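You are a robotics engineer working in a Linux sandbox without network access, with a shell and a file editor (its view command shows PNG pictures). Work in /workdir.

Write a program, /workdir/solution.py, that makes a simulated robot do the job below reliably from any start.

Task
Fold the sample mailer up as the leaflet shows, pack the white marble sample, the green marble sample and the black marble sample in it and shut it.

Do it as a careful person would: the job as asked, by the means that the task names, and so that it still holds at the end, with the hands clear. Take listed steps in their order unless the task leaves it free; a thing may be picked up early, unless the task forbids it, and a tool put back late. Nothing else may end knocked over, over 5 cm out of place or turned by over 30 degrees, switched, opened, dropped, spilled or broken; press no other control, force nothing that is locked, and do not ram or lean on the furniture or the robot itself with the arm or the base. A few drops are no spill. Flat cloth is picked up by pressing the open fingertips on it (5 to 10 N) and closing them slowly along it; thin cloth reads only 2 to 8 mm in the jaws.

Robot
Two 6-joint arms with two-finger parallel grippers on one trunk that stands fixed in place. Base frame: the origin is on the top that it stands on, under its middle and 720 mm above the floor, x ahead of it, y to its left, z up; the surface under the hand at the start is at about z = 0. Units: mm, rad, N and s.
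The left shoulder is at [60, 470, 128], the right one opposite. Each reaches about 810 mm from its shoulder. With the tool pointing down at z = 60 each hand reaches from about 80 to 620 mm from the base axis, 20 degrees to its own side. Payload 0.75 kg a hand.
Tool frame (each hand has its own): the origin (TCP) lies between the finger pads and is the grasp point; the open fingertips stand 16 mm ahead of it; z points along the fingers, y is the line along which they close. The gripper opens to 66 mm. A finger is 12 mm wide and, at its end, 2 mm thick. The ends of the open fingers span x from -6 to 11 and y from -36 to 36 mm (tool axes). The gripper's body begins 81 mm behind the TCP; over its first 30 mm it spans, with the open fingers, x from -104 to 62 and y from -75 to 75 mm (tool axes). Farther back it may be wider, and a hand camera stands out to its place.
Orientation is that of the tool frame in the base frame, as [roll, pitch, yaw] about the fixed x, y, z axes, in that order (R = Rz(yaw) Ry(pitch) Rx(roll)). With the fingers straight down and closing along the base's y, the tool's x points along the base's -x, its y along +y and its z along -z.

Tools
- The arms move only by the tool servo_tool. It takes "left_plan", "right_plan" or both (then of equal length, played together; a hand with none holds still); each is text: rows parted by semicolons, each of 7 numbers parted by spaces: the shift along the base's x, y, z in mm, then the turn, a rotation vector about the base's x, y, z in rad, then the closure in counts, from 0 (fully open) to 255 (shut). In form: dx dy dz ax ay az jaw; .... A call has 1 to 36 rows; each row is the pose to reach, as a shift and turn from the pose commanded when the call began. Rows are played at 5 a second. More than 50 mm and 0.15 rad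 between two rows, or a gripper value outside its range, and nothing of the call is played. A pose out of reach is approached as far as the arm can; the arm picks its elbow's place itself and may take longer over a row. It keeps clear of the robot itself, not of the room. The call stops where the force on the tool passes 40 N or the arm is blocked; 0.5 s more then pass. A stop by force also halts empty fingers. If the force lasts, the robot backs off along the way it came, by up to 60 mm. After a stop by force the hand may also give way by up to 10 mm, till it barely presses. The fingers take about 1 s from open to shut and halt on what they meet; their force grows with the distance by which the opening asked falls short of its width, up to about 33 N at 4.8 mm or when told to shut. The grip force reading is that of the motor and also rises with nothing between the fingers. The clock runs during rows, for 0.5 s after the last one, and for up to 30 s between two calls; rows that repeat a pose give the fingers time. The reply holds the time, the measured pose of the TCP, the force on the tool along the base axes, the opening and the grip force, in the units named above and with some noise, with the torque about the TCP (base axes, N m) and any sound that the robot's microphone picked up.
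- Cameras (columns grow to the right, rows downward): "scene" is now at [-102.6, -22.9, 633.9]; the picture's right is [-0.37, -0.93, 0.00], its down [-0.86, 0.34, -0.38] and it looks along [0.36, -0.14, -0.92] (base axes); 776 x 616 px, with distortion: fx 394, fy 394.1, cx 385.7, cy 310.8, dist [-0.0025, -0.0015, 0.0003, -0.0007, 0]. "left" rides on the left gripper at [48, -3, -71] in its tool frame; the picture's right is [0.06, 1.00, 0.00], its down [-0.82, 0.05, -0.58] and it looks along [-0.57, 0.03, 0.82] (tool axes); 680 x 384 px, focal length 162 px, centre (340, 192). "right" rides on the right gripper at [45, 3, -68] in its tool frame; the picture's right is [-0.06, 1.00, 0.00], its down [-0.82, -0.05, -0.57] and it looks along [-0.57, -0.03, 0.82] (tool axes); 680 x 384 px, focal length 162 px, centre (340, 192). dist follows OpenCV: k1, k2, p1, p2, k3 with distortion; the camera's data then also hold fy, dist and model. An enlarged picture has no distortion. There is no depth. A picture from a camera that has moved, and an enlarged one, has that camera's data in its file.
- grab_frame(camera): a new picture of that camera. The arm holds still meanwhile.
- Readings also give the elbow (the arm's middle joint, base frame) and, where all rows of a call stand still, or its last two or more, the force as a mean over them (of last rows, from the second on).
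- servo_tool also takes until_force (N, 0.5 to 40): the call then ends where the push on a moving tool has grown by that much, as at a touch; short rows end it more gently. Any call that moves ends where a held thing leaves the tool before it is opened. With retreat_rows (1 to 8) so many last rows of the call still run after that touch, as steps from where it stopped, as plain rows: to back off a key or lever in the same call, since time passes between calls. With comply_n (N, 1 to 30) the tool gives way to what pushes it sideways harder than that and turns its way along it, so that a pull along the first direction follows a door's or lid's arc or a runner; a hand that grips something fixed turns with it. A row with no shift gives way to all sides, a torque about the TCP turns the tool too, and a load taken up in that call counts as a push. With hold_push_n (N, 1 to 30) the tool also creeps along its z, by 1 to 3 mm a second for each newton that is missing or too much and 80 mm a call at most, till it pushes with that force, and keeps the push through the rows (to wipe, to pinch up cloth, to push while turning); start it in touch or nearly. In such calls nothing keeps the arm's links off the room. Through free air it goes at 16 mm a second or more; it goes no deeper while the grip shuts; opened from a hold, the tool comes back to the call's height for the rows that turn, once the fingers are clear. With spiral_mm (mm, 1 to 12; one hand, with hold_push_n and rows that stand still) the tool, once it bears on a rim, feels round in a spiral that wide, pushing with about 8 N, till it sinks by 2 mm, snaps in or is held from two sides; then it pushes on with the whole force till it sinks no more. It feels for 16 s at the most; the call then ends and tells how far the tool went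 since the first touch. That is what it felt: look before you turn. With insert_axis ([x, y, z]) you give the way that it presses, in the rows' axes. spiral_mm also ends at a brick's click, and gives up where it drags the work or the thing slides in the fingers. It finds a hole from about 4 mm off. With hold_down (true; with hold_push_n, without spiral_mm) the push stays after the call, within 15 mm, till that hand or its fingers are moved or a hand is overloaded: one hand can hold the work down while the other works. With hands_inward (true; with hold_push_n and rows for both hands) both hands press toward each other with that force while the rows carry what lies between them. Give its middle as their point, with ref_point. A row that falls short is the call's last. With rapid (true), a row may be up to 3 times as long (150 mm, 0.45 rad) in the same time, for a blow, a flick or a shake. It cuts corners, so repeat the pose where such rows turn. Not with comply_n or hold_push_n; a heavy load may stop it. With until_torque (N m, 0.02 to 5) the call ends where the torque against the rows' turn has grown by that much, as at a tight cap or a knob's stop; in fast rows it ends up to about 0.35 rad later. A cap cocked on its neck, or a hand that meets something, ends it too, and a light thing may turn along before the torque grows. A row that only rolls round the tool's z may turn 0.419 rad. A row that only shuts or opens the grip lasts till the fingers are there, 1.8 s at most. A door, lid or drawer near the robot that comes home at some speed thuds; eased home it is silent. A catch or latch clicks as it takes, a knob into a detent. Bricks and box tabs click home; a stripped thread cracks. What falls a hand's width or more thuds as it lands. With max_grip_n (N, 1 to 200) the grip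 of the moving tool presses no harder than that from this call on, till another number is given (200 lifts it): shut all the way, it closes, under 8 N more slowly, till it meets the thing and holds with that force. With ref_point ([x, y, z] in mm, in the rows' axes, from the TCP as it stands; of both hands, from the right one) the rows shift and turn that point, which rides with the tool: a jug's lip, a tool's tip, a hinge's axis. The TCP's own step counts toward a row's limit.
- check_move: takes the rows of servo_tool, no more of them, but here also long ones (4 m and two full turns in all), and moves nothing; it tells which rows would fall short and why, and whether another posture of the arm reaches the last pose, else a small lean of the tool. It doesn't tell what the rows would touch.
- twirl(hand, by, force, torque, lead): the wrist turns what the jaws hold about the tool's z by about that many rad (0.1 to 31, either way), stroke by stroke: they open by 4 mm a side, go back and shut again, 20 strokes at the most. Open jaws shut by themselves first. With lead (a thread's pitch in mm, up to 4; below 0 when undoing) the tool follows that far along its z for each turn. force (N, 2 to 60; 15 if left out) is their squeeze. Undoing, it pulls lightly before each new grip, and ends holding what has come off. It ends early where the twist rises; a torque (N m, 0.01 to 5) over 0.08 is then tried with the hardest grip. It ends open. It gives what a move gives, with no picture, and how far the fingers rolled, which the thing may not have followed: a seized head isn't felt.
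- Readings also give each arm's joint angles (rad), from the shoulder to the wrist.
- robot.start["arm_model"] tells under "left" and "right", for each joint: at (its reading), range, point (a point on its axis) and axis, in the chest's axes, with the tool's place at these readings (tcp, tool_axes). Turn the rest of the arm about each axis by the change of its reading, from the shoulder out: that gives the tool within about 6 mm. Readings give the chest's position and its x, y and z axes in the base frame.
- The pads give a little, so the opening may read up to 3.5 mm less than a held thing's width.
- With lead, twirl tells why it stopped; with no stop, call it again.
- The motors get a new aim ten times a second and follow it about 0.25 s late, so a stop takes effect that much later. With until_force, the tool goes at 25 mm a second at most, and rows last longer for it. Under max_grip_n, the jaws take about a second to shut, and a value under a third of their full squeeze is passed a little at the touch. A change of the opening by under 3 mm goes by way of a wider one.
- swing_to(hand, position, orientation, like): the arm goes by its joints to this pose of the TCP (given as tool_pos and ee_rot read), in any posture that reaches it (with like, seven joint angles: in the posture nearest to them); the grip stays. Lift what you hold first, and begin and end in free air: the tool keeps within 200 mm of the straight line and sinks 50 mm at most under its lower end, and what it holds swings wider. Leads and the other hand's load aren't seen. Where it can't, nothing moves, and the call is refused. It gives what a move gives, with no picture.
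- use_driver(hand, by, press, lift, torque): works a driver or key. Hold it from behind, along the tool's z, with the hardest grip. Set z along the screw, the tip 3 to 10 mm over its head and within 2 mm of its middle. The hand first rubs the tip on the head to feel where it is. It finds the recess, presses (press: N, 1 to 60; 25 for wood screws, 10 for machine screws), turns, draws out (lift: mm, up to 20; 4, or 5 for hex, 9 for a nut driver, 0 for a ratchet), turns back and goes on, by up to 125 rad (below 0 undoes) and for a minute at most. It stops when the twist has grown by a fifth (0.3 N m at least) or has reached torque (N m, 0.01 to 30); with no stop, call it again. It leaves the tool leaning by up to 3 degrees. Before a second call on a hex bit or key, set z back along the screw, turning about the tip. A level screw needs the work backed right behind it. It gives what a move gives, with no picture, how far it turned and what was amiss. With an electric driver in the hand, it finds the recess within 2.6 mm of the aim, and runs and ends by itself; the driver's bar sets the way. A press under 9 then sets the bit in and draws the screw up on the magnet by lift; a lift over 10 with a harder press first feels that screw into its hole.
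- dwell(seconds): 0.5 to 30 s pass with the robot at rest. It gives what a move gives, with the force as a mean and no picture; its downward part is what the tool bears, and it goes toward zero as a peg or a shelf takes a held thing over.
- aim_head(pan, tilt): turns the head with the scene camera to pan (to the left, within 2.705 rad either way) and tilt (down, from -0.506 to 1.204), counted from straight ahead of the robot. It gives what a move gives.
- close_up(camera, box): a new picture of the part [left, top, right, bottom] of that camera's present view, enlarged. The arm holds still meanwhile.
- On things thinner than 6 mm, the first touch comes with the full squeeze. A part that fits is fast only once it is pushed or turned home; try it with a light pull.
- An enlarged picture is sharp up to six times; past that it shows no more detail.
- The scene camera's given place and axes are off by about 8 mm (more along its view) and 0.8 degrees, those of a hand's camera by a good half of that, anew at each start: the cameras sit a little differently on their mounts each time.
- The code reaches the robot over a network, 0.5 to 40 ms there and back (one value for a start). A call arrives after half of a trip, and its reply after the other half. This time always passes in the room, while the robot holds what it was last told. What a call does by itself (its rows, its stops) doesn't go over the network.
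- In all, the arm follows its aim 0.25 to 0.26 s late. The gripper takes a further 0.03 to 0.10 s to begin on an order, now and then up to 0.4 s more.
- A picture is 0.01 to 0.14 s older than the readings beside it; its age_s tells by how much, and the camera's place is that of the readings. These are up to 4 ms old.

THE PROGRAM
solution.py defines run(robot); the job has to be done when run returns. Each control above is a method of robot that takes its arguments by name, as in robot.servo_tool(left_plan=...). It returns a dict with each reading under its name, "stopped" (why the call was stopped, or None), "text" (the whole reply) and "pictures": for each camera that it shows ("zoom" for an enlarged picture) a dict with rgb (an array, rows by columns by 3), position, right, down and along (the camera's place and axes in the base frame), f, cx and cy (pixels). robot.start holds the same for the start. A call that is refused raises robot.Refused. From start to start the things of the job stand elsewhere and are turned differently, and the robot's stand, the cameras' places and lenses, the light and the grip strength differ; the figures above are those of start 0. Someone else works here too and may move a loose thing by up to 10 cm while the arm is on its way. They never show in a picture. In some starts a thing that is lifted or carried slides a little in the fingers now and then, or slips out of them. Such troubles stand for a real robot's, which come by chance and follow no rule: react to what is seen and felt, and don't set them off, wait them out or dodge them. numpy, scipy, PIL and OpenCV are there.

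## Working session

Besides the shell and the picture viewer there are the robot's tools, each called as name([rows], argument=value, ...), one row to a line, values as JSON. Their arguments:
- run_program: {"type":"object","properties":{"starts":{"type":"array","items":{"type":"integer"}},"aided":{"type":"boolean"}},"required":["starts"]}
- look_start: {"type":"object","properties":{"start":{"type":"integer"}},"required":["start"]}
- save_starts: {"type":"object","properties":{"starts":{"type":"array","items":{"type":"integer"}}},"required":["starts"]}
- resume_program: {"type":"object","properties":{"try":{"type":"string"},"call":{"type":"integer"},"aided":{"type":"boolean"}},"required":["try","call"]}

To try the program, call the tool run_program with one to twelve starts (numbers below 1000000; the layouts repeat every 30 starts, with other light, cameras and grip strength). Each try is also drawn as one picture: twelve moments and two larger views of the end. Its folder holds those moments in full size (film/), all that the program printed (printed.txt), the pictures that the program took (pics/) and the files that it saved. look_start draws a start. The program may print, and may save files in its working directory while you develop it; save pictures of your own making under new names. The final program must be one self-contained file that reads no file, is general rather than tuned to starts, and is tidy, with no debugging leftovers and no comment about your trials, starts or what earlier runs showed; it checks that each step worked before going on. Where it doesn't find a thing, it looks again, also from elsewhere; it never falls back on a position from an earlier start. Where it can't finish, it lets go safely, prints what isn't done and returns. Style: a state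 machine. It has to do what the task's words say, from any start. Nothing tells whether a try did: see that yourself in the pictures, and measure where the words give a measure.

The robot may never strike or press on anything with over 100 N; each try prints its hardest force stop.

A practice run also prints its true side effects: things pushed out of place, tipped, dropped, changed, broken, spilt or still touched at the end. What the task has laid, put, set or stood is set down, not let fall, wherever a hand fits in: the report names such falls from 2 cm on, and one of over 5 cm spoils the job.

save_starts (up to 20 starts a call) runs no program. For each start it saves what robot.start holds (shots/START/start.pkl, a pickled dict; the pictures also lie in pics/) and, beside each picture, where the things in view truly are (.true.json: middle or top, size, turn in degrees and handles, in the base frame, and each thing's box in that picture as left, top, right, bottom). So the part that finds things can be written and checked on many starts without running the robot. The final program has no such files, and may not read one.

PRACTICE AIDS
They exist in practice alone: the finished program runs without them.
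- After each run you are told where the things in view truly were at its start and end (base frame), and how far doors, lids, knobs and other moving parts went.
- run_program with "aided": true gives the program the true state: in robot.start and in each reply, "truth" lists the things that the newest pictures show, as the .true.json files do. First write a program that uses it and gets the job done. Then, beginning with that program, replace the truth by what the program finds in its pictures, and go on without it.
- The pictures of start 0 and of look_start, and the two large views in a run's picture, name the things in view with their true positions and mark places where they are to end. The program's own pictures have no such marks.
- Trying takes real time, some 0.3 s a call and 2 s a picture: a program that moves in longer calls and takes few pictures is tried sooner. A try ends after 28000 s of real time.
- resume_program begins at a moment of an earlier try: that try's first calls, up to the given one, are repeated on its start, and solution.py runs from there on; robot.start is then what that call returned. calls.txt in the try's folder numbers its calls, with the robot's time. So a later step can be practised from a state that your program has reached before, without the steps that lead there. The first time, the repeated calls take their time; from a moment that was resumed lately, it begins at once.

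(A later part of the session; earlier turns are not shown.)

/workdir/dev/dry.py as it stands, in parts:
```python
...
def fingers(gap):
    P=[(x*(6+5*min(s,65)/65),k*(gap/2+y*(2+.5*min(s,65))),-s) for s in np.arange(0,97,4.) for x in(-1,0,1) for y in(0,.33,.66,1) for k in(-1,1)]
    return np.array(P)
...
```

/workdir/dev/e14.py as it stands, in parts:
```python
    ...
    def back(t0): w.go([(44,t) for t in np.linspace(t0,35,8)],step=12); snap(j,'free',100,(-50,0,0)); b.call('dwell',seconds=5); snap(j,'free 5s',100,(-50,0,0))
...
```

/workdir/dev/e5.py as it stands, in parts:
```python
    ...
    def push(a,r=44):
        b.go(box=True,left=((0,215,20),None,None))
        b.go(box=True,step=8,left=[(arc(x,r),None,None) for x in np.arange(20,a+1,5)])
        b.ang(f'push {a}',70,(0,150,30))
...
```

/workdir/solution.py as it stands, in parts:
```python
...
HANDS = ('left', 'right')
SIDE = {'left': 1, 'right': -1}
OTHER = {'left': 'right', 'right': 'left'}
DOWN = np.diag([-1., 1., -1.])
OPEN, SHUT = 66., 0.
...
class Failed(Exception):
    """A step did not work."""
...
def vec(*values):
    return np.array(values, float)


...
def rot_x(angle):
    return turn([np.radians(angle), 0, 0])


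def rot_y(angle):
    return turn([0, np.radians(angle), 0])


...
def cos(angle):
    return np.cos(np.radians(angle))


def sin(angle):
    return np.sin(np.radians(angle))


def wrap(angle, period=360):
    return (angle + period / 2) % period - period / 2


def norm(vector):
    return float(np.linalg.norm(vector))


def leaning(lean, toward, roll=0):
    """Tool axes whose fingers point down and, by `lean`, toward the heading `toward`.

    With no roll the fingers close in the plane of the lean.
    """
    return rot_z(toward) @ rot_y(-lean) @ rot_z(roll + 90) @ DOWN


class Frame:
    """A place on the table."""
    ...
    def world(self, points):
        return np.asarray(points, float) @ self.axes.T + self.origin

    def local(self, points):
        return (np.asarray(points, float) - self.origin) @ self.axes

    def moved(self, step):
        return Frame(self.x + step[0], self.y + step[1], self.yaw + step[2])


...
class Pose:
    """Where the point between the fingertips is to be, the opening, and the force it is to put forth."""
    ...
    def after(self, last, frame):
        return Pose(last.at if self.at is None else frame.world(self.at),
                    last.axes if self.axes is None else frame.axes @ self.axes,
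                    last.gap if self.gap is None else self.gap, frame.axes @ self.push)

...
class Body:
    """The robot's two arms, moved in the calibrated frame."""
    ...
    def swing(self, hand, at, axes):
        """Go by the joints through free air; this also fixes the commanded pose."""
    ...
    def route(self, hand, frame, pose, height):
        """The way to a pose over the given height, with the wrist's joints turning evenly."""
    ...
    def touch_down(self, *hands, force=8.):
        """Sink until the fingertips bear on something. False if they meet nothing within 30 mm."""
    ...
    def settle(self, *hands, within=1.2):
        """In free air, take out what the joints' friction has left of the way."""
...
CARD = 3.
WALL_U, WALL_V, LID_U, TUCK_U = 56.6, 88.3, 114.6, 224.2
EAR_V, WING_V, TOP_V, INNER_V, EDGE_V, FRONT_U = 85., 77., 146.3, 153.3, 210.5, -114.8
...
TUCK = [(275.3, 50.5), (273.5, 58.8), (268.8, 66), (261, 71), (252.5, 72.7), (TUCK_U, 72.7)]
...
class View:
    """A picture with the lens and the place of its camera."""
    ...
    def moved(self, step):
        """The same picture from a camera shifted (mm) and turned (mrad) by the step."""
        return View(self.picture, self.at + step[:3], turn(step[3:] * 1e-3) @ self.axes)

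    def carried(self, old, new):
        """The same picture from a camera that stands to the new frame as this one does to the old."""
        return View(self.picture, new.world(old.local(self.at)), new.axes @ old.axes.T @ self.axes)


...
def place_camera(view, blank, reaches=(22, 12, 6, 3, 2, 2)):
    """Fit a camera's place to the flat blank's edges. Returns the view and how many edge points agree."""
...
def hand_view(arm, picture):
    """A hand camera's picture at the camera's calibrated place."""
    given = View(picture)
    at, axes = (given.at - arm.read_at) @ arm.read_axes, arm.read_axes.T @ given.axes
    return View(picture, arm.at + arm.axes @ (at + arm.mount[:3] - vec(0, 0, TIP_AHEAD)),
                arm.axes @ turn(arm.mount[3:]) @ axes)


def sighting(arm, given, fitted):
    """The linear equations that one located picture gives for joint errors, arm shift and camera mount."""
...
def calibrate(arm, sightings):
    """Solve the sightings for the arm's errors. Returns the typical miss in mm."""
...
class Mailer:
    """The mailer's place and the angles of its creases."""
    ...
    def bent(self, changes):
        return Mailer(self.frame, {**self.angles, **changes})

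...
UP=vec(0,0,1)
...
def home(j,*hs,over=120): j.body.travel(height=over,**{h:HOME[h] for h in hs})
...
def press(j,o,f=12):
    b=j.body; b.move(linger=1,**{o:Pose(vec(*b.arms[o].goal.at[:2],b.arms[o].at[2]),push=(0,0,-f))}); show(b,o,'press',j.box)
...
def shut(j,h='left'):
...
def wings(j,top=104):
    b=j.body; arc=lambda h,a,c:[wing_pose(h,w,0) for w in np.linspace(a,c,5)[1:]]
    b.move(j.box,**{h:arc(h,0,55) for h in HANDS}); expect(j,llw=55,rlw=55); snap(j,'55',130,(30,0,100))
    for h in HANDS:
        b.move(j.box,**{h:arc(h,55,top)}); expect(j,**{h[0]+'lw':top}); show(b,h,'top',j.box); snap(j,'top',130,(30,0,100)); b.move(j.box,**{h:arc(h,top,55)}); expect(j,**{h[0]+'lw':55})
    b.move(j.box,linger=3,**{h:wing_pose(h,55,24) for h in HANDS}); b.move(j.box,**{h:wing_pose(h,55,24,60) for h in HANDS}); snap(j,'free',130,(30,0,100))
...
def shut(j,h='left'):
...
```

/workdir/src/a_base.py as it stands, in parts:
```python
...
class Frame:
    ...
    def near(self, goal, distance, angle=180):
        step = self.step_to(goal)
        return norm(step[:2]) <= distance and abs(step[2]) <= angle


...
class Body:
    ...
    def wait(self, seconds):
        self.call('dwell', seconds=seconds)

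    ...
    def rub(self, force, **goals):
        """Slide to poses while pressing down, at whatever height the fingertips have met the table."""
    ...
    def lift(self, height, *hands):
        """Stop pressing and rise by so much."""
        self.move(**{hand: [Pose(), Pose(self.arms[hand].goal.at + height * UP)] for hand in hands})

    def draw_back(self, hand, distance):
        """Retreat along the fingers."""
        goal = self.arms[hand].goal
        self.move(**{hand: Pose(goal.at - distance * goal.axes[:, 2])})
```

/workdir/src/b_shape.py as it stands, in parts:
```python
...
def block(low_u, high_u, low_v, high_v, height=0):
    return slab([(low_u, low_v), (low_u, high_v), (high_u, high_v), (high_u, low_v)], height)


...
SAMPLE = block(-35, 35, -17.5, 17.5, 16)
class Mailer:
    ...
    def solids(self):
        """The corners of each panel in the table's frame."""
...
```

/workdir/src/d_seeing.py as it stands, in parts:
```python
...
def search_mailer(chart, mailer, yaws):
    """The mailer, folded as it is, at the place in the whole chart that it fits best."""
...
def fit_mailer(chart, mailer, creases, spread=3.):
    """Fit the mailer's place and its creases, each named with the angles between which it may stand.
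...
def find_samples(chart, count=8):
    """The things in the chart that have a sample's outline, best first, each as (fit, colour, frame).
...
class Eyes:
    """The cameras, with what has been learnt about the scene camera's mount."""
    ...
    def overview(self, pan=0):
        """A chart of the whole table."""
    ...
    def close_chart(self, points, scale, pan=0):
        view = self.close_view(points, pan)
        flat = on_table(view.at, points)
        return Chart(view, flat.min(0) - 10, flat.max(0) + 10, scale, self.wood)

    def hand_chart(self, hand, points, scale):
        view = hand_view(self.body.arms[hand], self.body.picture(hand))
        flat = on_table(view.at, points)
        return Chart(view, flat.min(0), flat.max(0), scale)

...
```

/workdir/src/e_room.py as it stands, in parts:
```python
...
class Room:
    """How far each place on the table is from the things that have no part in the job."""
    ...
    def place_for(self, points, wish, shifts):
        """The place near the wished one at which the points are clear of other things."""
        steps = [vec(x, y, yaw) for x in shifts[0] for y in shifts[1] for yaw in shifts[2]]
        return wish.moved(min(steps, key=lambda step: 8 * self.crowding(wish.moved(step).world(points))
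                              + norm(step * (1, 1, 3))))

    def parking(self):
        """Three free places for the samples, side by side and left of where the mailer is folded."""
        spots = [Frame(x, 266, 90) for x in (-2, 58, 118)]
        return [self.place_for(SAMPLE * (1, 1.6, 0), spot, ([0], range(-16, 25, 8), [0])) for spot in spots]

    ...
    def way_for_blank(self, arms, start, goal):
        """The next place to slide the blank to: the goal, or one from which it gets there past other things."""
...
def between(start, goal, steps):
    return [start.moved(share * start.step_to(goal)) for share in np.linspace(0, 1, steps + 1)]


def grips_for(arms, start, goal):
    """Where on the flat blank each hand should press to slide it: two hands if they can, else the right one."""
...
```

```bash
cd /workdir; cat > src/f_moves.py <<'E'


# ---------------------------------------------------------------- poses at the mailer

HOME = {'left': Pose((230, 400, 200), DOWN), 'right': Pose((280, -420, 230), DOWN)}
RIM_Z, LID_LENGTH, LID_AT = 59.5, TUCK_U - LID_U, 59.


def from_side(hand, lean, roll, toward=-90):
    """Axes of a hand that leans in from its own side of the mailer; the right hand mirrors the left."""
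    return leaning(lean, toward, roll) if hand == 'left' else leaning(lean, -toward, 180 - roll)


def beside(hand, u, v, z):
    """A point on the hand's own side of the mailer."""
    return vec(u, SIDE[hand] * v, z)


def sweep(first, last, steps):
    return np.linspace(first, last, steps + 1)[1:]


class Crease:
    """A crease seen along its length. Its panel folds from flat toward the heading `inward`."""

    def __init__(self, u, v, inward, z=CARD / 2):
        self.at, self.inward = vec(u, v, z), vec(cos(inward), sin(inward), 0)

    def along(self, angle):
        return UP * sin(angle) - self.inward * cos(angle)

    def facing(self, angle):
        return UP * cos(angle) + self.inward * sin(angle)

    def point(self, radius, angle, ahead=0):
        return self.at + radius * self.along(angle) + ahead * self.facing(angle)


class Lever:
    """One hand's lower fingertip on arcs about a crease. The other hand, if it presses down, braces against it."""

    def __init__(self, body, frame, hand, crease, axes, gap=OPEN, brace=.5):
        self.body, self.frame, self.hand, self.crease = body, frame, hand, crease
        self.axes, self.gap, self.brace, self.table = axes, gap, brace, 0.

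    def pose(self, radius, angle, inward=0, onward=0, ahead=0):
        """The fingertip at a place on the arc, pushing toward the crease and onward round it."""
        upper = self.axes[:, 1] * np.sign(self.axes[2, 1])
        return Pose(self.crease.point(radius, angle, ahead) + self.gap / 2 * upper + self.table * UP, self.axes,
                    self.gap, onward * self.crease.facing(angle) - inward * self.crease.along(angle))

    def follow(self, places, **manner):
        paths = {self.hand: [self.pose(*place) for place in places]}
        holder = self.body.arms[OTHER[self.hand]].goal
        if self.brace and holder.push[2] < 0:
            paths[OTHER[self.hand]] = [Pose(push=holder.push[2] * UP - self.brace * pose.push * (1, 1, 0))
                                       for pose in paths[self.hand]]
        self.body.move(self.frame, **paths, **manner)

    def pry_up(self, length, force, radius, angle):
        """Catch the flat panel's edge and lift it, then slip under the panel and raise it to the angle."""
        self.body.travel(self.frame, 60, **{self.hand: self.pose(length + 10, 0, ahead=14)})
        self.body.move(self.frame, step=5, **{self.hand: self.pose(length + 10, 0, ahead=2)})
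        self.body.touch_down(self.hand, force=5)
        self.table += self.body.arms[self.hand].at[2] - self.pose(length, 0).at[2]
        self.follow([(length + 10, 0, 0, -4), (length, 0, 2, -4), (length, 0, force, -4), (length, 0, force, -2)],
                    step=3, linger=1)
        self.follow([(length, a, force, 3 * min(a / 14, 1)) for a in sweep(0, 32, 12)], step=4)
        self.follow([(length, 32), (length + 10, 32), (length + 12, 8), (length + 10, 0, 0, -3)], step=8)
        self.follow([(length + 5, 0, 0, -3), (length - 7, 0, 2, -2)], step=4)
        self.follow([(np.interp(a, (0, 40), (length - 7, radius)), a, 2 * max(0, 1 - a / 60),
                      np.interp(a, (0, 14, 30, 60), (0, 2, 2, .8))) for a in sweep(0, angle, angle // 6)], step=6)


def ear_pose(hand, end, angle, force=0):
    """The shut fingertips behind an ear that stands at the angle. `end` is -1 at the front and 1 at the back."""
    along, behind = beside(hand, -end * sin(angle), cos(angle), 0), beside(hand, end * cos(angle), sin(angle), 0)
    radius = np.interp(angle, (90, 140), (43, 32 if end > 0 else 40))
    axes = from_side(hand, 50, 0, np.interp(angle, (0, 60), (-98, -86))) if end > 0 else from_side(hand, 48, 165, -98)
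    return Pose(beside(hand, end * WALL_U, EAR_V, 18) + radius * along + (3.5 + 4 * abs(cos(angle))) * behind,
                axes, SHUT, -force * behind)


def straddle(hand, v, z, lean, gap, push=(0, 0)):
    """The hand across its side wall, with the inner fingertip at v and z."""
    return Pose(beside(hand, -15, v + gap / 2 * cos(lean), z - gap / 2 * sin(lean)), from_side(hand, lean, 180),
                gap, beside(hand, 0, *push))


def rolling_pose(hand, angle):
    """The inner finger on the side wall's inner half, turned so far from upright; the outer finger backs the wall."""
    radius, behind = np.interp(angle, (0, 90, 180), (47, 41, 42)), np.interp(angle, (0, 90), (3, 1.5))
    v = np.interp(angle, (0, 90), (WALL_V, WALL_V - 7)) - radius * sin(angle) + behind * cos(angle)
    lean = np.interp(angle, (90, 150, 160), (22, 4, 0))
    return straddle(hand, v, RIM_Z + radius * cos(angle) + behind * sin(angle), lean,
                    min(OPEN, (np.interp(angle, (120, 160), (96, 94)) - v) / cos(lean)),
                    (-2 * cos(angle) * (angle < 90), -2 * sin(angle) * (angle < 130)))


def wing_pose(hand, angle, gap, lid_at=LID_AT):
    """The fingers on both faces of a wing of the upright lid."""
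    return Pose(beside(hand, lid_at - 27 * sin(angle), WING_V + 27 * cos(angle), 122),
                from_side(hand, 30, -90, angle - 90), gap)


def fork_pose(hand, u, v, gap):
    """The fingers on both faces of the upright lid, from its side."""
    return Pose(beside(hand, u, v, 118), from_side(hand, 60, 90), gap)


def closing_lean(lid):
    return np.interp(lid, (20, 70), (0, 28))


def closing_pose(hand, lid, tuck, radius, slack=0):
    """One fingertip on the lid and the other on the tuck flap, so far from the crease between them."""
    hinge = Crease(WALL_U + 2, SIDE[hand] * 8, 180, RIM_Z)
    edge = Crease(*hinge.point(LID_LENGTH, 90 + lid)[:2], 180, hinge.point(LID_LENGTH, 90 + lid)[2])
    on_tuck, lean = edge.point(radius, 90 + lid + tuck, -1.5), closing_lean(lid)
    across, normal = vec(cos(lean), 0, sin(lean)), -hinge.facing(90 + lid)
    gap = ((edge.at - on_tuck) @ normal + 1.5) / (across @ normal) + slack
    return Pose(on_tuck + gap / 2 * across, rot_y(-lean) @ from_side(hand, 20, -90), gap)


def sample_grip(pitch=7, bank=0):
    """The hold on a sample, in the sample's frame."""
    return Pose((-4, 0, 5), rot_x(bank) @ leaning(pitch, 0, 90))


def above(pose, height):
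    return Pose(pose.at + height * UP, pose.axes, pose.gap)


def short_of(pose, distance):
    return Pose(pose.at - distance * pose.axes[:, 2], pose.axes, pose.gap)
E
cat > src/g_job.py <<'E'


# ---------------------------------------------------------------- the job

COLOURS = ('white', 'green', 'black')
PLACES_IN_MAILER = (-27, 27, 0)
EARS = [hand + end for hand in HANDS for end in (' front ear', ' back ear')]
WINGS = [hand + ' wing' for hand in HANDS]
SWINGS = {'front': (0, 88), 'back': (0, 96), 'lid': (-20, 96), 'tuck': (-8, 100), 'ear': (-24, 96), 'wing': (0, 108),
          'outer': (0, 92), 'top': (0, 92), 'inner': (0, 100)}
SIGHTS = [((40, 110, 90), 0, -90, -90), ((30, 20, 70), 5, -10, -90), ((-20, 30, 70), 40, 0, -90),
          ((110, 60, 70), 35, 30, -150), ((60, 30, 90), 30, -90, -90), ((10, 20, 70), 35, -130, -30),
          ((70, 20, 70), 40, -180, -90), ((110, 10, 90), 10, -150, 0), ((50, 130, 60), 40, -30, -90)]


class Job:
    """The state machine. Each state looks whether its step is done; if not, it works at it and is entered again."""

    def __init__(self, robot):
        self.body = Body(robot)
        self.arms, self.eyes = self.body.arms, Eyes(self.body)
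        self.mailer = self.room = self.spots = self.wall_place = self.side_place = self.carried = None
        self.calibrated, self.bent, self.clicked, self.packed = set(), set(), set(), []
        self.states = [(self.survey, 3, 'finding the mailer and the samples'),
                       (self.clear_table, 12, 'making room for the mailer'),
                       (self.fetch_blank, 9, 'sliding the blank between the arms'),
                       (self.calibrate_arms, 4, 'calibrating the arms'),
                       (self.front_wall, 4, 'raising the front wall'),
                       (self.back_wall, 4, 'raising the back wall'),
                       (self.turn_mailer, 5, 'turning the mailer square'),
                       (self.ears, 6, 'folding the ears in'),
                       (self.side_walls, 7, 'rolling and locking the side walls'),
                       (self.pack, 12, 'packing the samples'),
                       (self.tuck_flap, 3, 'bending the tuck flap'),
                       (self.lid, 5, 'shutting the lid')]

    def run(self):
        for index, (state, tries, _) in enumerate(self.states):
            trouble = 'it did not take'
            for _ in range(tries + 1):
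                try:
                    if state():
                        break
                except Failed as failure:
                    trouble = failure
                    self.let_go()
            else:
                self.let_go()
                print('Not done: %s (%s).' % ('; '.join(step[2] for step in self.states[index:]), trouble))
                return
        print('The mailer is folded, packed and shut.')

    # ------------------------------------------------------------ helpers

    def move(self, **manner):
        self.body.move(self.mailer.frame, **manner)

    def travel(self, height, **poses):
        self.body.travel(self.mailer.frame, height, **poses)

    def here(self, hand):
        return self.mailer.frame.local(self.arms[hand].goal.at)

    def go_home(self, *hands, height=120):
        self.body.travel(height=height, exact=False, **{hand: HOME[hand] for hand in hands or HANDS})

    def let_go(self):
        """Put back what is carried, open the fingers and take the hands away."""
        for hand, arm in self.arms.items():
            steps = [lambda: self.body.move(linger=2, squeeze=200, **{hand: Pose(arm.at, gap=min(OPEN, arm.gap + 18))}),
                     lambda: self.body.draw_back(hand, 60), lambda: self.go_home(hand, height=160)]
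            if self.carried and self.carried[0] == hand:
                steps.insert(0, lambda: self.set_down(*self.carried, 95))
            for step in steps if norm(arm.at - HOME[hand].at) > 30 else []:
                try:
                    step()
                except Failed:
                    continue
        self.carried = None

    def look(self, *creases):
        """Find the mailer and the angles of the named creases, and return all its angles."""
        creases = {name: SWINGS[name.split()[-1]] for name in creases}
        mailer = self.mailer
        for pan in (0, *Eyes.PANS):
            around = mailer.frame.world(block(-150, 290, -235, 235))
            mailer, bare = fit_mailer(self.eyes.close_chart(np.vstack([around, *mailer.solids()]), 1.25, pan),
                                      mailer, creases, 4)
            if bare < 1500:
                self.mailer = mailer
                return mailer.angles
            mailer = search_mailer(self.eyes.overview(pan), self.mailer, range(-180, 180, 6))
        raise Failed('the mailer is not to be seen')

    def expect(self, angles):
        self.mailer.angles.update(angles)

    def check_pinch(self, hand, what):
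        if not 1 < self.arms[hand].gap < 6:
            raise Failed('the %s hand has no hold on the %s' % (hand, what))

    def hold_down(self, hand, u, v, axes, force, height=70):
        """Press the mailer to the table with the shut fingertips."""
        self.travel(height, **{hand: Pose((u, v, CARD + 12), axes, SHUT)})
        self.move(step=5, **{hand: Pose((u, v, CARD + 3))})
        self.body.touch_down(hand, force=6)
        self.body.press(hand, force)

    def release(self, hand):
        """Leave a hold made by hold_down."""
        self.body.lift(6, hand)
        self.body.draw_back(hand, 30)

    def slide(self, goal, grips, axes):
        """Slide the mailer to the goal under shut fingertips."""
        start = self.mailer.frame
        self.travel(70, **{hand: Pose(grip + 18 * UP, axes(hand, start), SHUT) for hand, grip in grips.items()})
        self.body.touch_down(*grips)
        steps = 1 + int(max(norm(goal.world(grip) - start.world(grip)) for grip in grips.values()) / 35)
        for frame in between(start, goal, steps)[1:]:
            self.mailer.frame = frame
            self.body.rub(9, **{hand: Pose(frame.world(grip), frame.axes @ axes(hand, frame))
                                for hand, grip in grips.items()})
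        self.body.lift(20, *grips)

    # ------------------------------------------------------------ samples

    def pick(self, hand, colour, frame, grip):
        """Take up a sample after a close look at it. Returns its frame and the grip's felt height."""
        body, arm = self.body, self.arms[hand]
        body.travel(frame, 70, **{hand: short_of(Pose(grip.at, grip.axes, 58), 58)})
        seen = find_samples(self.eyes.hand_chart(hand, frame.world(block(-85, 85, -85, 85)), 1.5), 4)
        seen = [place for fit, _, place in seen if fit > .6 and place.near(frame, 28)]
        if not seen or abs(wrap(seen[0].yaw - frame.yaw, 180)) > 20:
            raise Failed('the %s sample is not where it was seen' % colour)
        frame = Frame(seen[0].x, seen[0].y, frame.yaw + wrap(seen[0].yaw - frame.yaw, 180))
        body.move(frame, step=12, **{hand: above(grip, 24)})
        body.settle(hand)
        body.move(frame, step=6, **{hand: above(grip, 2)})
        body.touch_down(hand, force=4)
        body.lift(4, hand)
        body.move(linger=5, **{hand: Pose(gap=SHUT)})
        if not 29 < arm.gap < 38:
            raise Failed('the fingers missed the %s sample' % colour)
        self.carried = hand, frame, grip

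    def check_hold(self, hand):
        if self.arms[hand].gap < 25:
            self.carried = None
            raise Failed('the sample slipped out of the fingers')

    def set_down(self, hand, frame, grip, height, gap=50):
        """Carry the sample over the height to the frame, set it down by touch and open the fingers."""
        self.check_hold(hand)
        self.body.travel(frame, height, exact=False, **{hand: above(grip, height - grip.at[2])})
        self.check_hold(hand)
        self.body.move(frame, step=14, **{hand: above(grip, 12)})
        self.body.settle(hand)
        self.check_hold(hand)
        self.body.touch_down(hand, force=4)
        self.body.move(linger=3, **{hand: [Pose(self.arms[hand].at), Pose(gap=gap)]})
        self.carried = None
        self.body.move(step=14, **{hand: Pose(self.arms[hand].goal.at + 24 * UP)})

    def parked(self, frame):
        return any(frame.near(spot, 22) and abs(wrap(frame.yaw - spot.yaw, 180)) < 25 for spot in self.spots)

    def strain(self, hand, frame, grip):
        pose = grip.after(HOME[hand], frame)
        return max(self.room.strain(self.arms[hand], each) for each in (pose, short_of(pose, 58)))

    def park(self, colour, samples):
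        """Move a sample to a free parking spot or, if the left hand cannot do that, into the left hand's reach."""
        others = [frame for name, frame in samples.items() if name != colour]
        spot = max(self.spots, key=lambda each: min([45] + [norm(each.origin - other.origin) for other in others]))
        choices = []
        for hand in HANDS:
            for frame in (samples[colour], samples[colour].moved((0, 0, 180))):
                for pitch in (7, -7, 20, -20, 32, -32):
                    to_spot = hand == 'left' and self.strain(hand, spot, sample_grip(pitch)) < 10
                    choices += [(self.strain(hand, frame, sample_grip(pitch, bank)) + .3 * abs(pitch - 3)
                                 + .8 * abs(bank) + 14 * (not to_spot), hand, frame, pitch, bank, to_spot)
                                for bank in (0, 9, -9)]
        _, hand, frame, pitch, bank, to_spot = min(choices, key=lambda choice: choice[0])
        self.pick(hand, colour, frame, sample_grip(pitch, bank))
        grip, middle = sample_grip(pitch), self.room.middle(others)
        if to_spot:
            self.body.travel(Frame(190, 170, spot.yaw), 42, exact=False, **{hand: above(grip, 37)})
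        else:
            spot = min((middle.moved((0, 0, frame.yaw + yaw)) for yaw in range(-60, 61, 20)),
                       key=lambda each: self.strain(hand, each, grip) + .1 * abs(each.yaw - frame.yaw))
        self.set_down(hand, spot, grip, 42)
        self.go_home(hand)

    # ------------------------------------------------------------ states

    def survey(self):
        for hand in HANDS:
            self.body.swing(hand, HOME[hand])
        chart = self.eyes.overview()
        self.mailer = search_mailer(chart, Mailer(Frame()), range(-180, 180, 6))
        self.look()
        samples = [frame.world(SAMPLE) for frame in self.eyes.samples(COLOURS).values()]
        self.room = Room(chart, self.mailer.solids() + samples, self.arms)
        self.spots = self.room.parking()
        self.wall_place = self.room.place_for(ROOM_FOR_WALLS, Frame(200, 15, 40),
                                              (range(-16, 17, 8), range(-48, 17, 8), range(-15, 6, 5)))
        self.side_place = self.room.place_for(ROOM_FOR_SIDES, Frame(215, 0, 0),
                                              (range(-20, 21, 5), range(-30, 21, 10), [0]))
        return True

    def clear_table(self):
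        samples = self.eyes.samples(COLOURS)
        waiting = [colour for colour in COLOURS if not self.parked(samples[colour])]
        if waiting:
            self.park(max(waiting, key=lambda colour: samples[colour].y), samples)
        return not waiting

    def fetch_blank(self):
        self.look()
        if self.mailer.frame.near(self.wall_place, 10, 4):
            return True
        goal = self.room.way_for_blank(self.arms, self.mailer.frame, self.wall_place)
        grips = grips_for(self.arms, self.mailer.frame, goal)
        if not grips:
            raise Failed('the blank is out of reach')
        self.slide(goal, grips, lambda hand, frame: frame.axes.T @ DOWN)
        self.go_home(*grips, height=60)

    def calibrate_arms(self):
        """Show each hand's camera the flat blank from several poses, and learn the arm's errors from that."""
        self.look()
        blank = self.mailer.frame = self.eyes.level(self.mailer.frame)
        for hand in [hand for hand in HANDS if hand not in self.calibrated]:
            arm, sightings, miss = self.arms[hand], [], np.inf
            for at, lean, roll, toward in SIGHTS:
                pose = Pose(beside(hand, *at), from_side(hand, lean, roll, toward), OPEN)
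                self.body.move(step=45, turn_step=7, linger=1,
                               **{hand: self.body.route(hand, Frame(blank.x, blank.y), pose, 0)})
                picture = self.body.picture(hand)
                view, agree = place_camera(hand_view(arm, picture), blank)
                if agree > 70:
                    sightings.append(sighting(arm, View(picture), view))
                    miss = calibrate(arm, sightings)
                    arm.goal = Pose(arm.at, arm.axes, OPEN)
            self.go_home(hand, height=90)
            if len(sightings) < 6 or miss > 1.5:
                raise Failed('the %s camera\'s views of the blank do not agree' % hand)
            self.calibrated.add(hand)
        return True

    def front_wall(self):
        """Pry the front wall up, then bend it well past upright so that it springs back to about upright."""
        angle = self.look('front')['front']
        if angle > 55 and 'front' in self.bent:
            return True
        self.hold_down('left', 15, -50, leaning(35, 205), 12)
        lever = Lever(self.body, self.mailer.frame, 'right', Crease(-WALL_U, -55, 0), leaning(56, 0))
        if angle < 30:
            lever.pry_up(-FRONT_U - WALL_U, 10, 44, 75)
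            lever.follow([(44, 45), (75, 35)], step=12)
        lever.axes, lever.gap, lever.brace = leaning(40, 0), SHUT, 0
        self.travel(0, right=lever.pose(80, 20))
        lever.follow([(46, 20)] + [(44, a) for a in np.linspace(40, 136, 11)] + [(44, 146, 0, 1)], step=12)
        self.body.wait(5)
        lever.follow([(44, a) for a in sweep(146, 35, 7)] + [(80, 35)], step=12)
        self.bent.add('front')
        self.expect({'front': 84})
        self.release('left')
        self.go_home()

    def back_wall(self):
        """Lift the back wall by the tuck flap, then bend it well past upright from behind."""
        angle = self.look('back', 'lid', 'tuck')['back']
        if angle > 68:
            return True
        wall, tuck = Crease(WALL_U, 0, 180), Crease(TUCK_U, 0, 180)

        def lifting(a):
            bend = np.clip(a, 34, 112)
            return Pose(wall.point(TUCK_U - WALL_U, a) + 28 * tuck.along(max(bend, a)), leaning(90 - bend, 180), SHUT,
                        1.5 * wall.along(a) + wall.facing(a))

        def pushing(a, force=0):
            return Pose(wall.point(46, a, -2), leaning(np.interp(a, (70, 125), (66, 30)), 180), SHUT,
                        force * wall.facing(a))

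        if angle < 40:
            self.hold_down('right', 160, -10, leaning(30, 60, 180), 12, 90)
            lever = Lever(self.body, self.mailer.frame, 'left', tuck, leaning(56, 180))
            lever.pry_up(TUCK[0][0] - TUCK_U, 11, 28, 30)
            lever.gap = SHUT
            lever.follow([(28, 28)], step=8, linger=3)
            self.check_pinch('left', 'tuck flap')
            self.release('right')
        self.hold_down('right', -12, -138, leaning(38, 90, 180), 12, 90)
        if angle < 40:
            self.move(step=12, left=[lifting(a) for a in sweep(0, 120, 8)])
            self.body.wait(2)
            self.move(step=12, left=[lifting(a) for a in sweep(120, 60, 8)])
            self.move(linger=2, left=Pose(gap=40))
            self.body.draw_back('left', 45)
            self.move(left=Pose((235, 0, 170), leaning(50, 180), SHUT))
        else:
            self.travel(170, left=Pose((260, 0, 150), leaning(50, 180), SHUT))
        self.move(left=[Pose((225, 0, 45), leaning(66, 180)), Pose((110, 0, 45))])
        self.move(step=10, linger=1, left=[pushing(a) for a in range(55, 131, 15)] + [pushing(140, 3), pushing(148, 8)])
        self.body.wait(5)
        self.move(step=10, left=[pushing(a) for a in range(140, 64, -15)] + [Pose((150, 0, 50))])
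        self.expect({'back': 82})
        self.release('right')
        self.move(left=[Pose((190, 0, 70)), Pose((170, 200, 100), leaning(30, 180))])
        self.go_home()

    def turn_mailer(self):
        self.look('back', 'lid', *EARS)
        if self.mailer.frame.near(self.side_place, 8, 3):
            self.go_home()
            return True
        self.slide(self.side_place, {hand: beside(hand, -15, 182, 0) for hand in HANDS},
                   lambda hand, frame: from_side(hand, 10, 0))

    def ears(self):
        """Bend the ears of one side far in, while the other hand holds the base down."""
        angles = self.look('back', 'lid', *EARS)
        flat = [name for name in EARS if angles[name] < 60]
        if not flat:
            return True
        hand = flat[0].split()[0]
        holder, axes = OTHER[hand], from_side(OTHER[hand], 16, 180)
        self.travel(85, **{holder: Pose(beside(holder, -13, 190, 85), axes, SHUT)})
        self.hold_down(holder, -13, SIDE[holder] * 25, axes, 14, 85)
        for name, end, first, last in ((hand + ' front ear', -1, -30, 142), (hand + ' back ear', 1, -20, 140)):
            if name in flat:
                start = ear_pose(hand, end, first)
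                start.at[0] += 17 * end
                self.travel(70, **{hand: Pose(start.at + beside(hand, 0, 35, 0), start.axes, SHUT)})
                self.move(step=12, **{hand: start})
                self.move(step=10, **{hand: [ear_pose(hand, end, a, 1) for a in np.linspace(first, last, 14)]})
                self.body.wait(5)
                self.move(step=12, **{hand: [ear_pose(hand, end, a) for a in sweep(last, 60, 5)]
                                      + [Pose(ear_pose(hand, end, 60).at + beside(hand, 0, 45, 30))]})
                self.expect({name: 78})
        self.move(**{holder: [Pose(self.here(holder) + beside(holder, 0, v, z))
                              for v, z in ((0, 0), (0, 15), (25, 45), (55, 75), (190, 80))]})
        self.go_home()

    def side_walls(self):
        """Raise a side wall, roll it over the ears and press its tabs into their slots."""
        panels = [hand + part for hand in HANDS if hand not in self.clicked for part in (' outer', ' top', ' inner')]
        angles = self.look('back', 'lid', *panels, *(hand + ' outer' for hand in self.clicked))
        self.clicked = {hand for hand in self.clicked if angles[hand + ' outer'] > 75}
        if len(self.clicked) == 2:
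            return True
        hand = 'left' if 'right' in self.clicked else 'right'
        holder, flat = OTHER[hand], angles[hand + ' outer'] < 25
        if flat or self.clicked:
            self.grip_front_wall(holder)
        if flat:
            self.raise_side(hand)
        if self.clicked:
            self.roll_side(hand)
            self.free_front_wall(holder)
        elif flat:
            self.free_front_wall(holder)
        else:
            self.grip_tuck_flap(holder, angles['back'])
            self.look('back', 'lid', hand + ' outer')
            self.roll_side(hand)
            self.move(linger=1, **{holder: [Pose(gap=gap) for gap in (0, 6, 10, 15, 22, 36, 50)]})
            self.move(**{holder: Pose(self.here(holder) + beside(holder, 0, 110, 0))})
        self.go_home()

    def grip_front_wall(self, hand):
        wall = Pose(beside(hand, -WALL_U, 48, 34), from_side(hand, 16, 90), 12)
        around = Pose(wall.at - (5, 0, 0), wall.axes, 40)
        self.travel(90, **{hand: short_of(around, 50)})
        self.move(step=12, **{hand: around})
        self.move(step=3, linger=3, **{hand: [wall, Pose(gap=SHUT)]})
        self.check_pinch(hand, 'front wall')

    def free_front_wall(self, hand):
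        self.move(step=2, linger=1, **{hand: [Pose(beside(hand, u - WALL_U, 48, 34)) for u in (0, 1.5)]
                                       + [Pose(gap=gap) for gap in (6, 10, 15, 22, 36)]})
        self.body.draw_back(hand, 55)

    def grip_tuck_flap(self, hand, angle):
        """Take the top of the leaning back wall and lid, and pull them upright."""
        wall = Crease(WALL_U, SIDE[hand] * 48, 180)

        def pose(a, gap, force=0, aside=0):
            return Pose(wall.point(TUCK_U - WALL_U + 22, a) + beside(hand, 0, aside, 0),
                        rot_y(90 - a) @ from_side(hand, 30, 90), gap, -force * wall.along(a))

        self.travel(150, **{hand: pose(angle, 60, aside=110)})
        self.move(step=15, **{hand: pose(angle, 60)})
        self.move(linger=3, **{hand: [pose(angle, gap) for gap in (45, 30, 20, 10, 0)]})
        self.check_pinch(hand, 'tuck flap')
        self.move(step=5, linger=1, **{hand: [pose(angle, SHUT, 6), pose(89, SHUT, 6)]})
        self.expect({'back': 83})

    def raise_side(self, hand):
        """Tip the mailer a little by its front wall, slip a finger under the side flap and raise that."""
        holder, length = OTHER[hand], EDGE_V - WALL_V
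        lever = Lever(self.body, self.mailer.frame, hand, Crease(-30, SIDE[hand] * WALL_V, -90 * SIDE[hand]),
                      from_side(hand, 56, 0), brace=0)
        level = Pose(self.here(holder), from_side(holder, 16, 90))
        pivot, tilt = beside(holder, 0, WALL_V, 0), rot_x(6 * SIDE[hand])
        self.travel(60, **{hand: lever.pose(length + 14, 4)})
        self.move(turn_step=2, linger=1, **{holder: Pose(pivot + tilt @ (level.at - pivot), tilt @ level.axes)})
        lever.follow([(length - 13, 4)], step=8)
        self.move(turn_step=3, **{holder: level})
        self.body.press(holder, 12)
        lever.follow([(length - 15, a, 0, 1) for a in sweep(4, 88, 11)], step=10)
        self.body.wait(3)
        lever.follow([(length - 16, a) for a in (70, 55, 40)] + [(length + 20, 30)], step=14)
        self.expect({hand + ' outer': 44})

    def roll_side(self, hand):
        """Push the raised side upright, roll its inner half down over the ears and work its tabs home."""
        crease = Crease(0, WALL_V, -90)
        self.travel(70, **{hand: straddle(hand, 235, 70, 20, SHUT)})
        self.move(step=14, **{hand: [straddle(hand, *crease.point(radius, a, -3)[1:], 22, gap) for a, radius, gap in (
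            (15, 140, 0), (18, 120, 0), (35, 115, 0), (50, 110, 20), (65, 106, 45), (80, 106, 66), (90, 106, 66))]})
        self.move(step=8, **{hand: [rolling_pose(hand, a) for a in (*sweep(0, 135, 14), *sweep(135, 160, 7))]})

        def pinch(z, gap, force=0):
            return Pose(beside(hand, -15, 85, z), from_side(hand, 0, 180), gap, -force * UP)

        self.body.heard = ''
        for _ in range(4):
            self.move(step=2, linger=5, squeeze=18, **{hand: pinch(20, SHUT)})
            self.move(linger=1, **{hand: pinch(20, 16)})
            self.move(linger=4, squeeze=7, **{hand: pinch(20, SHUT)})
            self.move(step=2, linger=1, **{hand: [pinch(19, SHUT, 6), pinch(16, SHUT, 10)]})
            self.move(linger=3, **{hand: pinch(18, 20)})
            if 'click' in self.body.heard:
                self.clicked.add(hand)
                break
        self.move(linger=1, squeeze=200, **{hand: pinch(18, 32)})
        self.move(**{hand: pinch(80, 32)})
        self.expect({hand + ' outer': 90, hand + ' top': 82, hand + ' inner': 98, 'front': 88,
                     hand + ' front ear': 90, hand + ' back ear': 90})

    def pack(self):
        """Lay two samples in, push them apart, and lay the third between them."""
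        self.look('lid', 'tuck')
        waiting = [colour for colour in COLOURS if colour not in self.packed]
        if not waiting:
            return True
        samples = self.eyes.samples(waiting)
        colour = max(waiting, key=lambda each: samples[each].x)
        if not self.parked(samples[colour]):
            return self.park(colour, samples)
        frame, grip = samples[colour], sample_grip()
        self.pick('left', colour, frame.moved((0, 0, wrap(frame.yaw - 90, 180) + 90 - frame.yaw)), grip)
        place = Frame(*self.mailer.frame.world((3, PLACES_IN_MAILER[len(self.packed)], 0))[:2], self.mailer.frame.yaw)
        self.set_down('left', place, Pose(grip.at + CARD * UP, grip.axes), 85, 41)
        self.packed.append(colour)
        if len(self.packed) == 2:
            self.move(linger=3, left=Pose((1, 0, 30), gap=SHUT))
            self.move(step=8, linger=2, left=[Pose((2, 0, 9))] + [Pose(gap=gap) for gap in (15, 25, 35, 43, 50)])
            self.move(linger=1, left=Pose(gap=42))
        self.move(left=Pose(self.here('left') * (0, 1, 0) + (-8, 0, 90)))
        self.go_home('left')

    def grip_wing(self, hand, angle, lid_at):
        self.travel(170, **{hand: short_of(wing_pose(hand, angle, 44, lid_at), 50)})
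        self.move(step=12, **{hand: wing_pose(hand, angle, 44, lid_at)})
        self.move(step=1, linger=3, **{hand: wing_pose(hand, angle, SHUT)})
        self.check_pinch(hand, 'wing')

    def free_wing(self, hand, angle):
        self.move(linger=3, **{hand: wing_pose(hand, angle, 24)})
        self.body.draw_back(hand, 60)

    def lid_at(self):
        """How far back the open lid stands at the height of its wings."""
        return WALL_U + 58 * cos(self.mailer.angles['back']) + 62 * cos(self.mailer.angles['back'] + self.mailer.angles['lid'])

    def tuck_flap(self):
        """Break the tuck flap's crease while the other hand holds the lid by a wing."""
        angles = self.look('lid', 'tuck', *WINGS)
        if angles['tuck'] > 33:
            return True
        crease = Crease(LID_AT, 55, 180, RIM_Z + LID_LENGTH)

        def pose(a, gap, aside=0):
            return Pose(crease.point(26, 90 + a) + (0, aside, 0), rot_y(-a) @ from_side('left', 80, 90), gap)

        wing, tuck = max(angles['right wing'], 0), max(angles['tuck'] - 5, 0)
        self.grip_wing('right', wing, self.lid_at())
        self.travel(190, left=pose(tuck, 50, 85))
        self.move(step=15, left=pose(tuck, 50))
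        self.move(linger=4, left=Pose(gap=SHUT))
        self.check_pinch('left', 'tuck flap')
        self.move(step=6, left=[pose(a, SHUT) for a in sweep(tuck, 105, 10)])
        self.move(left=[pose(a, SHUT) for a in sweep(105, 60, 3)])
        self.move(linger=3, left=Pose(gap=24))
        self.move(left=pose(60, 24, 95))
        self.expect({'tuck': 47})
        self.free_wing('right', wing)
        self.go_home(height=170)

    def lid(self):
        """Fold the wings in, bring the lid down with its tuck flap inside the front wall, and press it home."""
        angles = self.look('lid', 'tuck', *WINGS)
        if angles['lid'] > 35:
            angles = self.look_from_side()
        if angles['back'] + angles['lid'] > 174:
            return True
        if angles['lid'] > 35:
            self.close_lid(angles['back'] + angles['lid'] - 90)
            return
        pinched = max(angles[wing] for wing in WINGS) < 70
        if pinched:
            self.grip_wing('right', angles['right wing'], self.lid_at())
            self.grip_wing('left', angles['left wing'], LID_AT)
            self.move(**{hand: [wing_pose(hand, a, SHUT) for a in sweep(angles[hand + ' wing'], 55, 4)] for hand in HANDS})
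            for hand in HANDS:
                self.move(**{hand: [wing_pose(hand, a, SHUT) for a in (*sweep(55, 104, 4), *sweep(104, 55, 4))]})
        for hand in ('right', 'left'):
            if pinched:
                self.free_wing(hand, 55)
            self.fold_wing_flat(hand, LID_AT if pinched or hand == 'left' else self.lid_at())
        self.free_lid('right')
        self.close_lid(0)

    def fold_wing_flat(self, hand, lid_at):
        """Slide the open fingers over the lid's edge, so that they fold its wing nearly flat against it."""
        self.travel(135, **{hand: fork_pose(hand, lid_at - 9, 135, 40)})
        self.move(step=8, **{hand: fork_pose(hand, lid_at - 9, 48, 40)})
        self.move(step=1, linger=2, **{hand: fork_pose(hand, 52, 48, 17)})
        self.expect({hand + ' wing': 94})

    def free_lid(self, hand):
        self.move(step=1, linger=2, **{hand: fork_pose(hand, 48, 48, 44)})
        self.move(step=10, **{hand: fork_pose(hand, 48, 135, 44)})

    def close_lid(self, lid):
        """Catch the lid and its tuck flap between the right hand's fingers and steer the flap into the mailer."""
        def follow(*stages):
            self.move(step=6, right=[closing_pose('right', *stage) for stage in stages])

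        self.travel(215 if lid < 35 else 160, right=above(closing_pose('right', lid, 42, 32, 16), 12))
        follow((lid, 42, 32, 16), (lid, 65, 34, 8), (lid, 85, 36, 4), (lid, 100, 38, 2))
        if lid < 35:
            self.free_lid('left')
            self.go_home('left', height=135)
        follow(*((a, np.interp(a, (36, 56, 63, 73), (104, 110, 111, 108)), np.interp(a, (63, 73), (38, 32)))
                 for a in sweep(lid, 73, int(73 - lid) // 7 + 2)))
        last, axes = self.arms['right'].goal, from_side('right', 20, -90)
        on_lid = self.here('right') + last.gap / 2 * vec(cos(closing_lean(73)), 0, sin(closing_lean(73)))
        self.move(step=5, right=[Pose(on_lid - (OPEN / 2, 0, 3), axes, OPEN), Pose((-53, -8, 68), push=-3 * UP),
                                 Pose((-53, -8, 62), push=-5 * UP)])
        self.body.wait(8)
        self.move(step=4, right=Pose((-53, -8, 85)))
        self.move(right=Pose((-53, -60, 150)))
        self.expect({'lid': 180 - self.mailer.angles['back'], 'tuck': 88})
        self.go_home('right', height=150)

    def look_from_side(self):
        """Measure a lowered lid with the left hand's camera; from above, shut and ajar look alike."""
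        self.travel(170, left=Pose((0, 170, 170), from_side('left', 60, 90), OPEN))
        chart = self.eyes.hand_chart('left', self.mailer.frame.world(block(-260, 260, -520, 110)), 2)
        self.mailer.angles = fit_mailer(chart, self.mailer, {'lid': (32, 100), 'tuck': (40, 100)})[0].angles
        self.go_home('left', height=170)
        return self.mailer.angles


def run(robot):
    Job(robot).run()
E
cat > mk <<'E'
#!/bin/bash
# usage: ./mk [dev files appended]
cd /workdir; cat src/[a-g]_*.py > solution.py; for f in "$@"; do cat dev/$f >> solution.py; done; python3 -m py_compile solution.py
E
chmod +x mk; ./mk; wc solution.py; grep -h "Refused\|refused" -r runs/*/printed.txt | head -3; grep -h "^#.*!!" runs/*/log.txt | cut -d' ' -f3- | cut -c1-110 | sed 's/[0-9]\+/N/g' | sort | uniq -c | sort -rn | head -20
```

```text
 1694  9903 84644 solution.py
['Refused', 'start']
Refused: row 1 steps farther than a row can; nothing moved
     14 left hand out of reach, approached as far as the arm can: row N (row N: joint N at its end (N is at the should
      7 left hand out of reach, approached as far as the arm can: row N (row N: the arm would meet the robot's body; s
      5 stopped in row N (right hand): the force on the tool passed its limit at N N (the readings are from after the
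      5 stopped in row N (left hand): the force on the tool passed its limit at N N (the readings are from after the 
      3 stopped in row N (right hand): the held thing left the tool; the commanded pose is now the measured one
      3 stopped in row N (left hand): the force on the tool passed its limit at N N (the readings are from after the
      3 heard: click, click
      2 stopped in row N (left hand): the held thing left the tool; the commanded pose is now the measured one
      2 left hand out of reach, approached as far as the arm can: row N (row N: the arm can't take that pose from this
      1 stopped in row N (right hand): the force on the tool passed its limit at N N (the readings are from after th
      1 left hand out of reach, approached as far as the arm can: row N (row N: joint N at its end (N is at the shou
```

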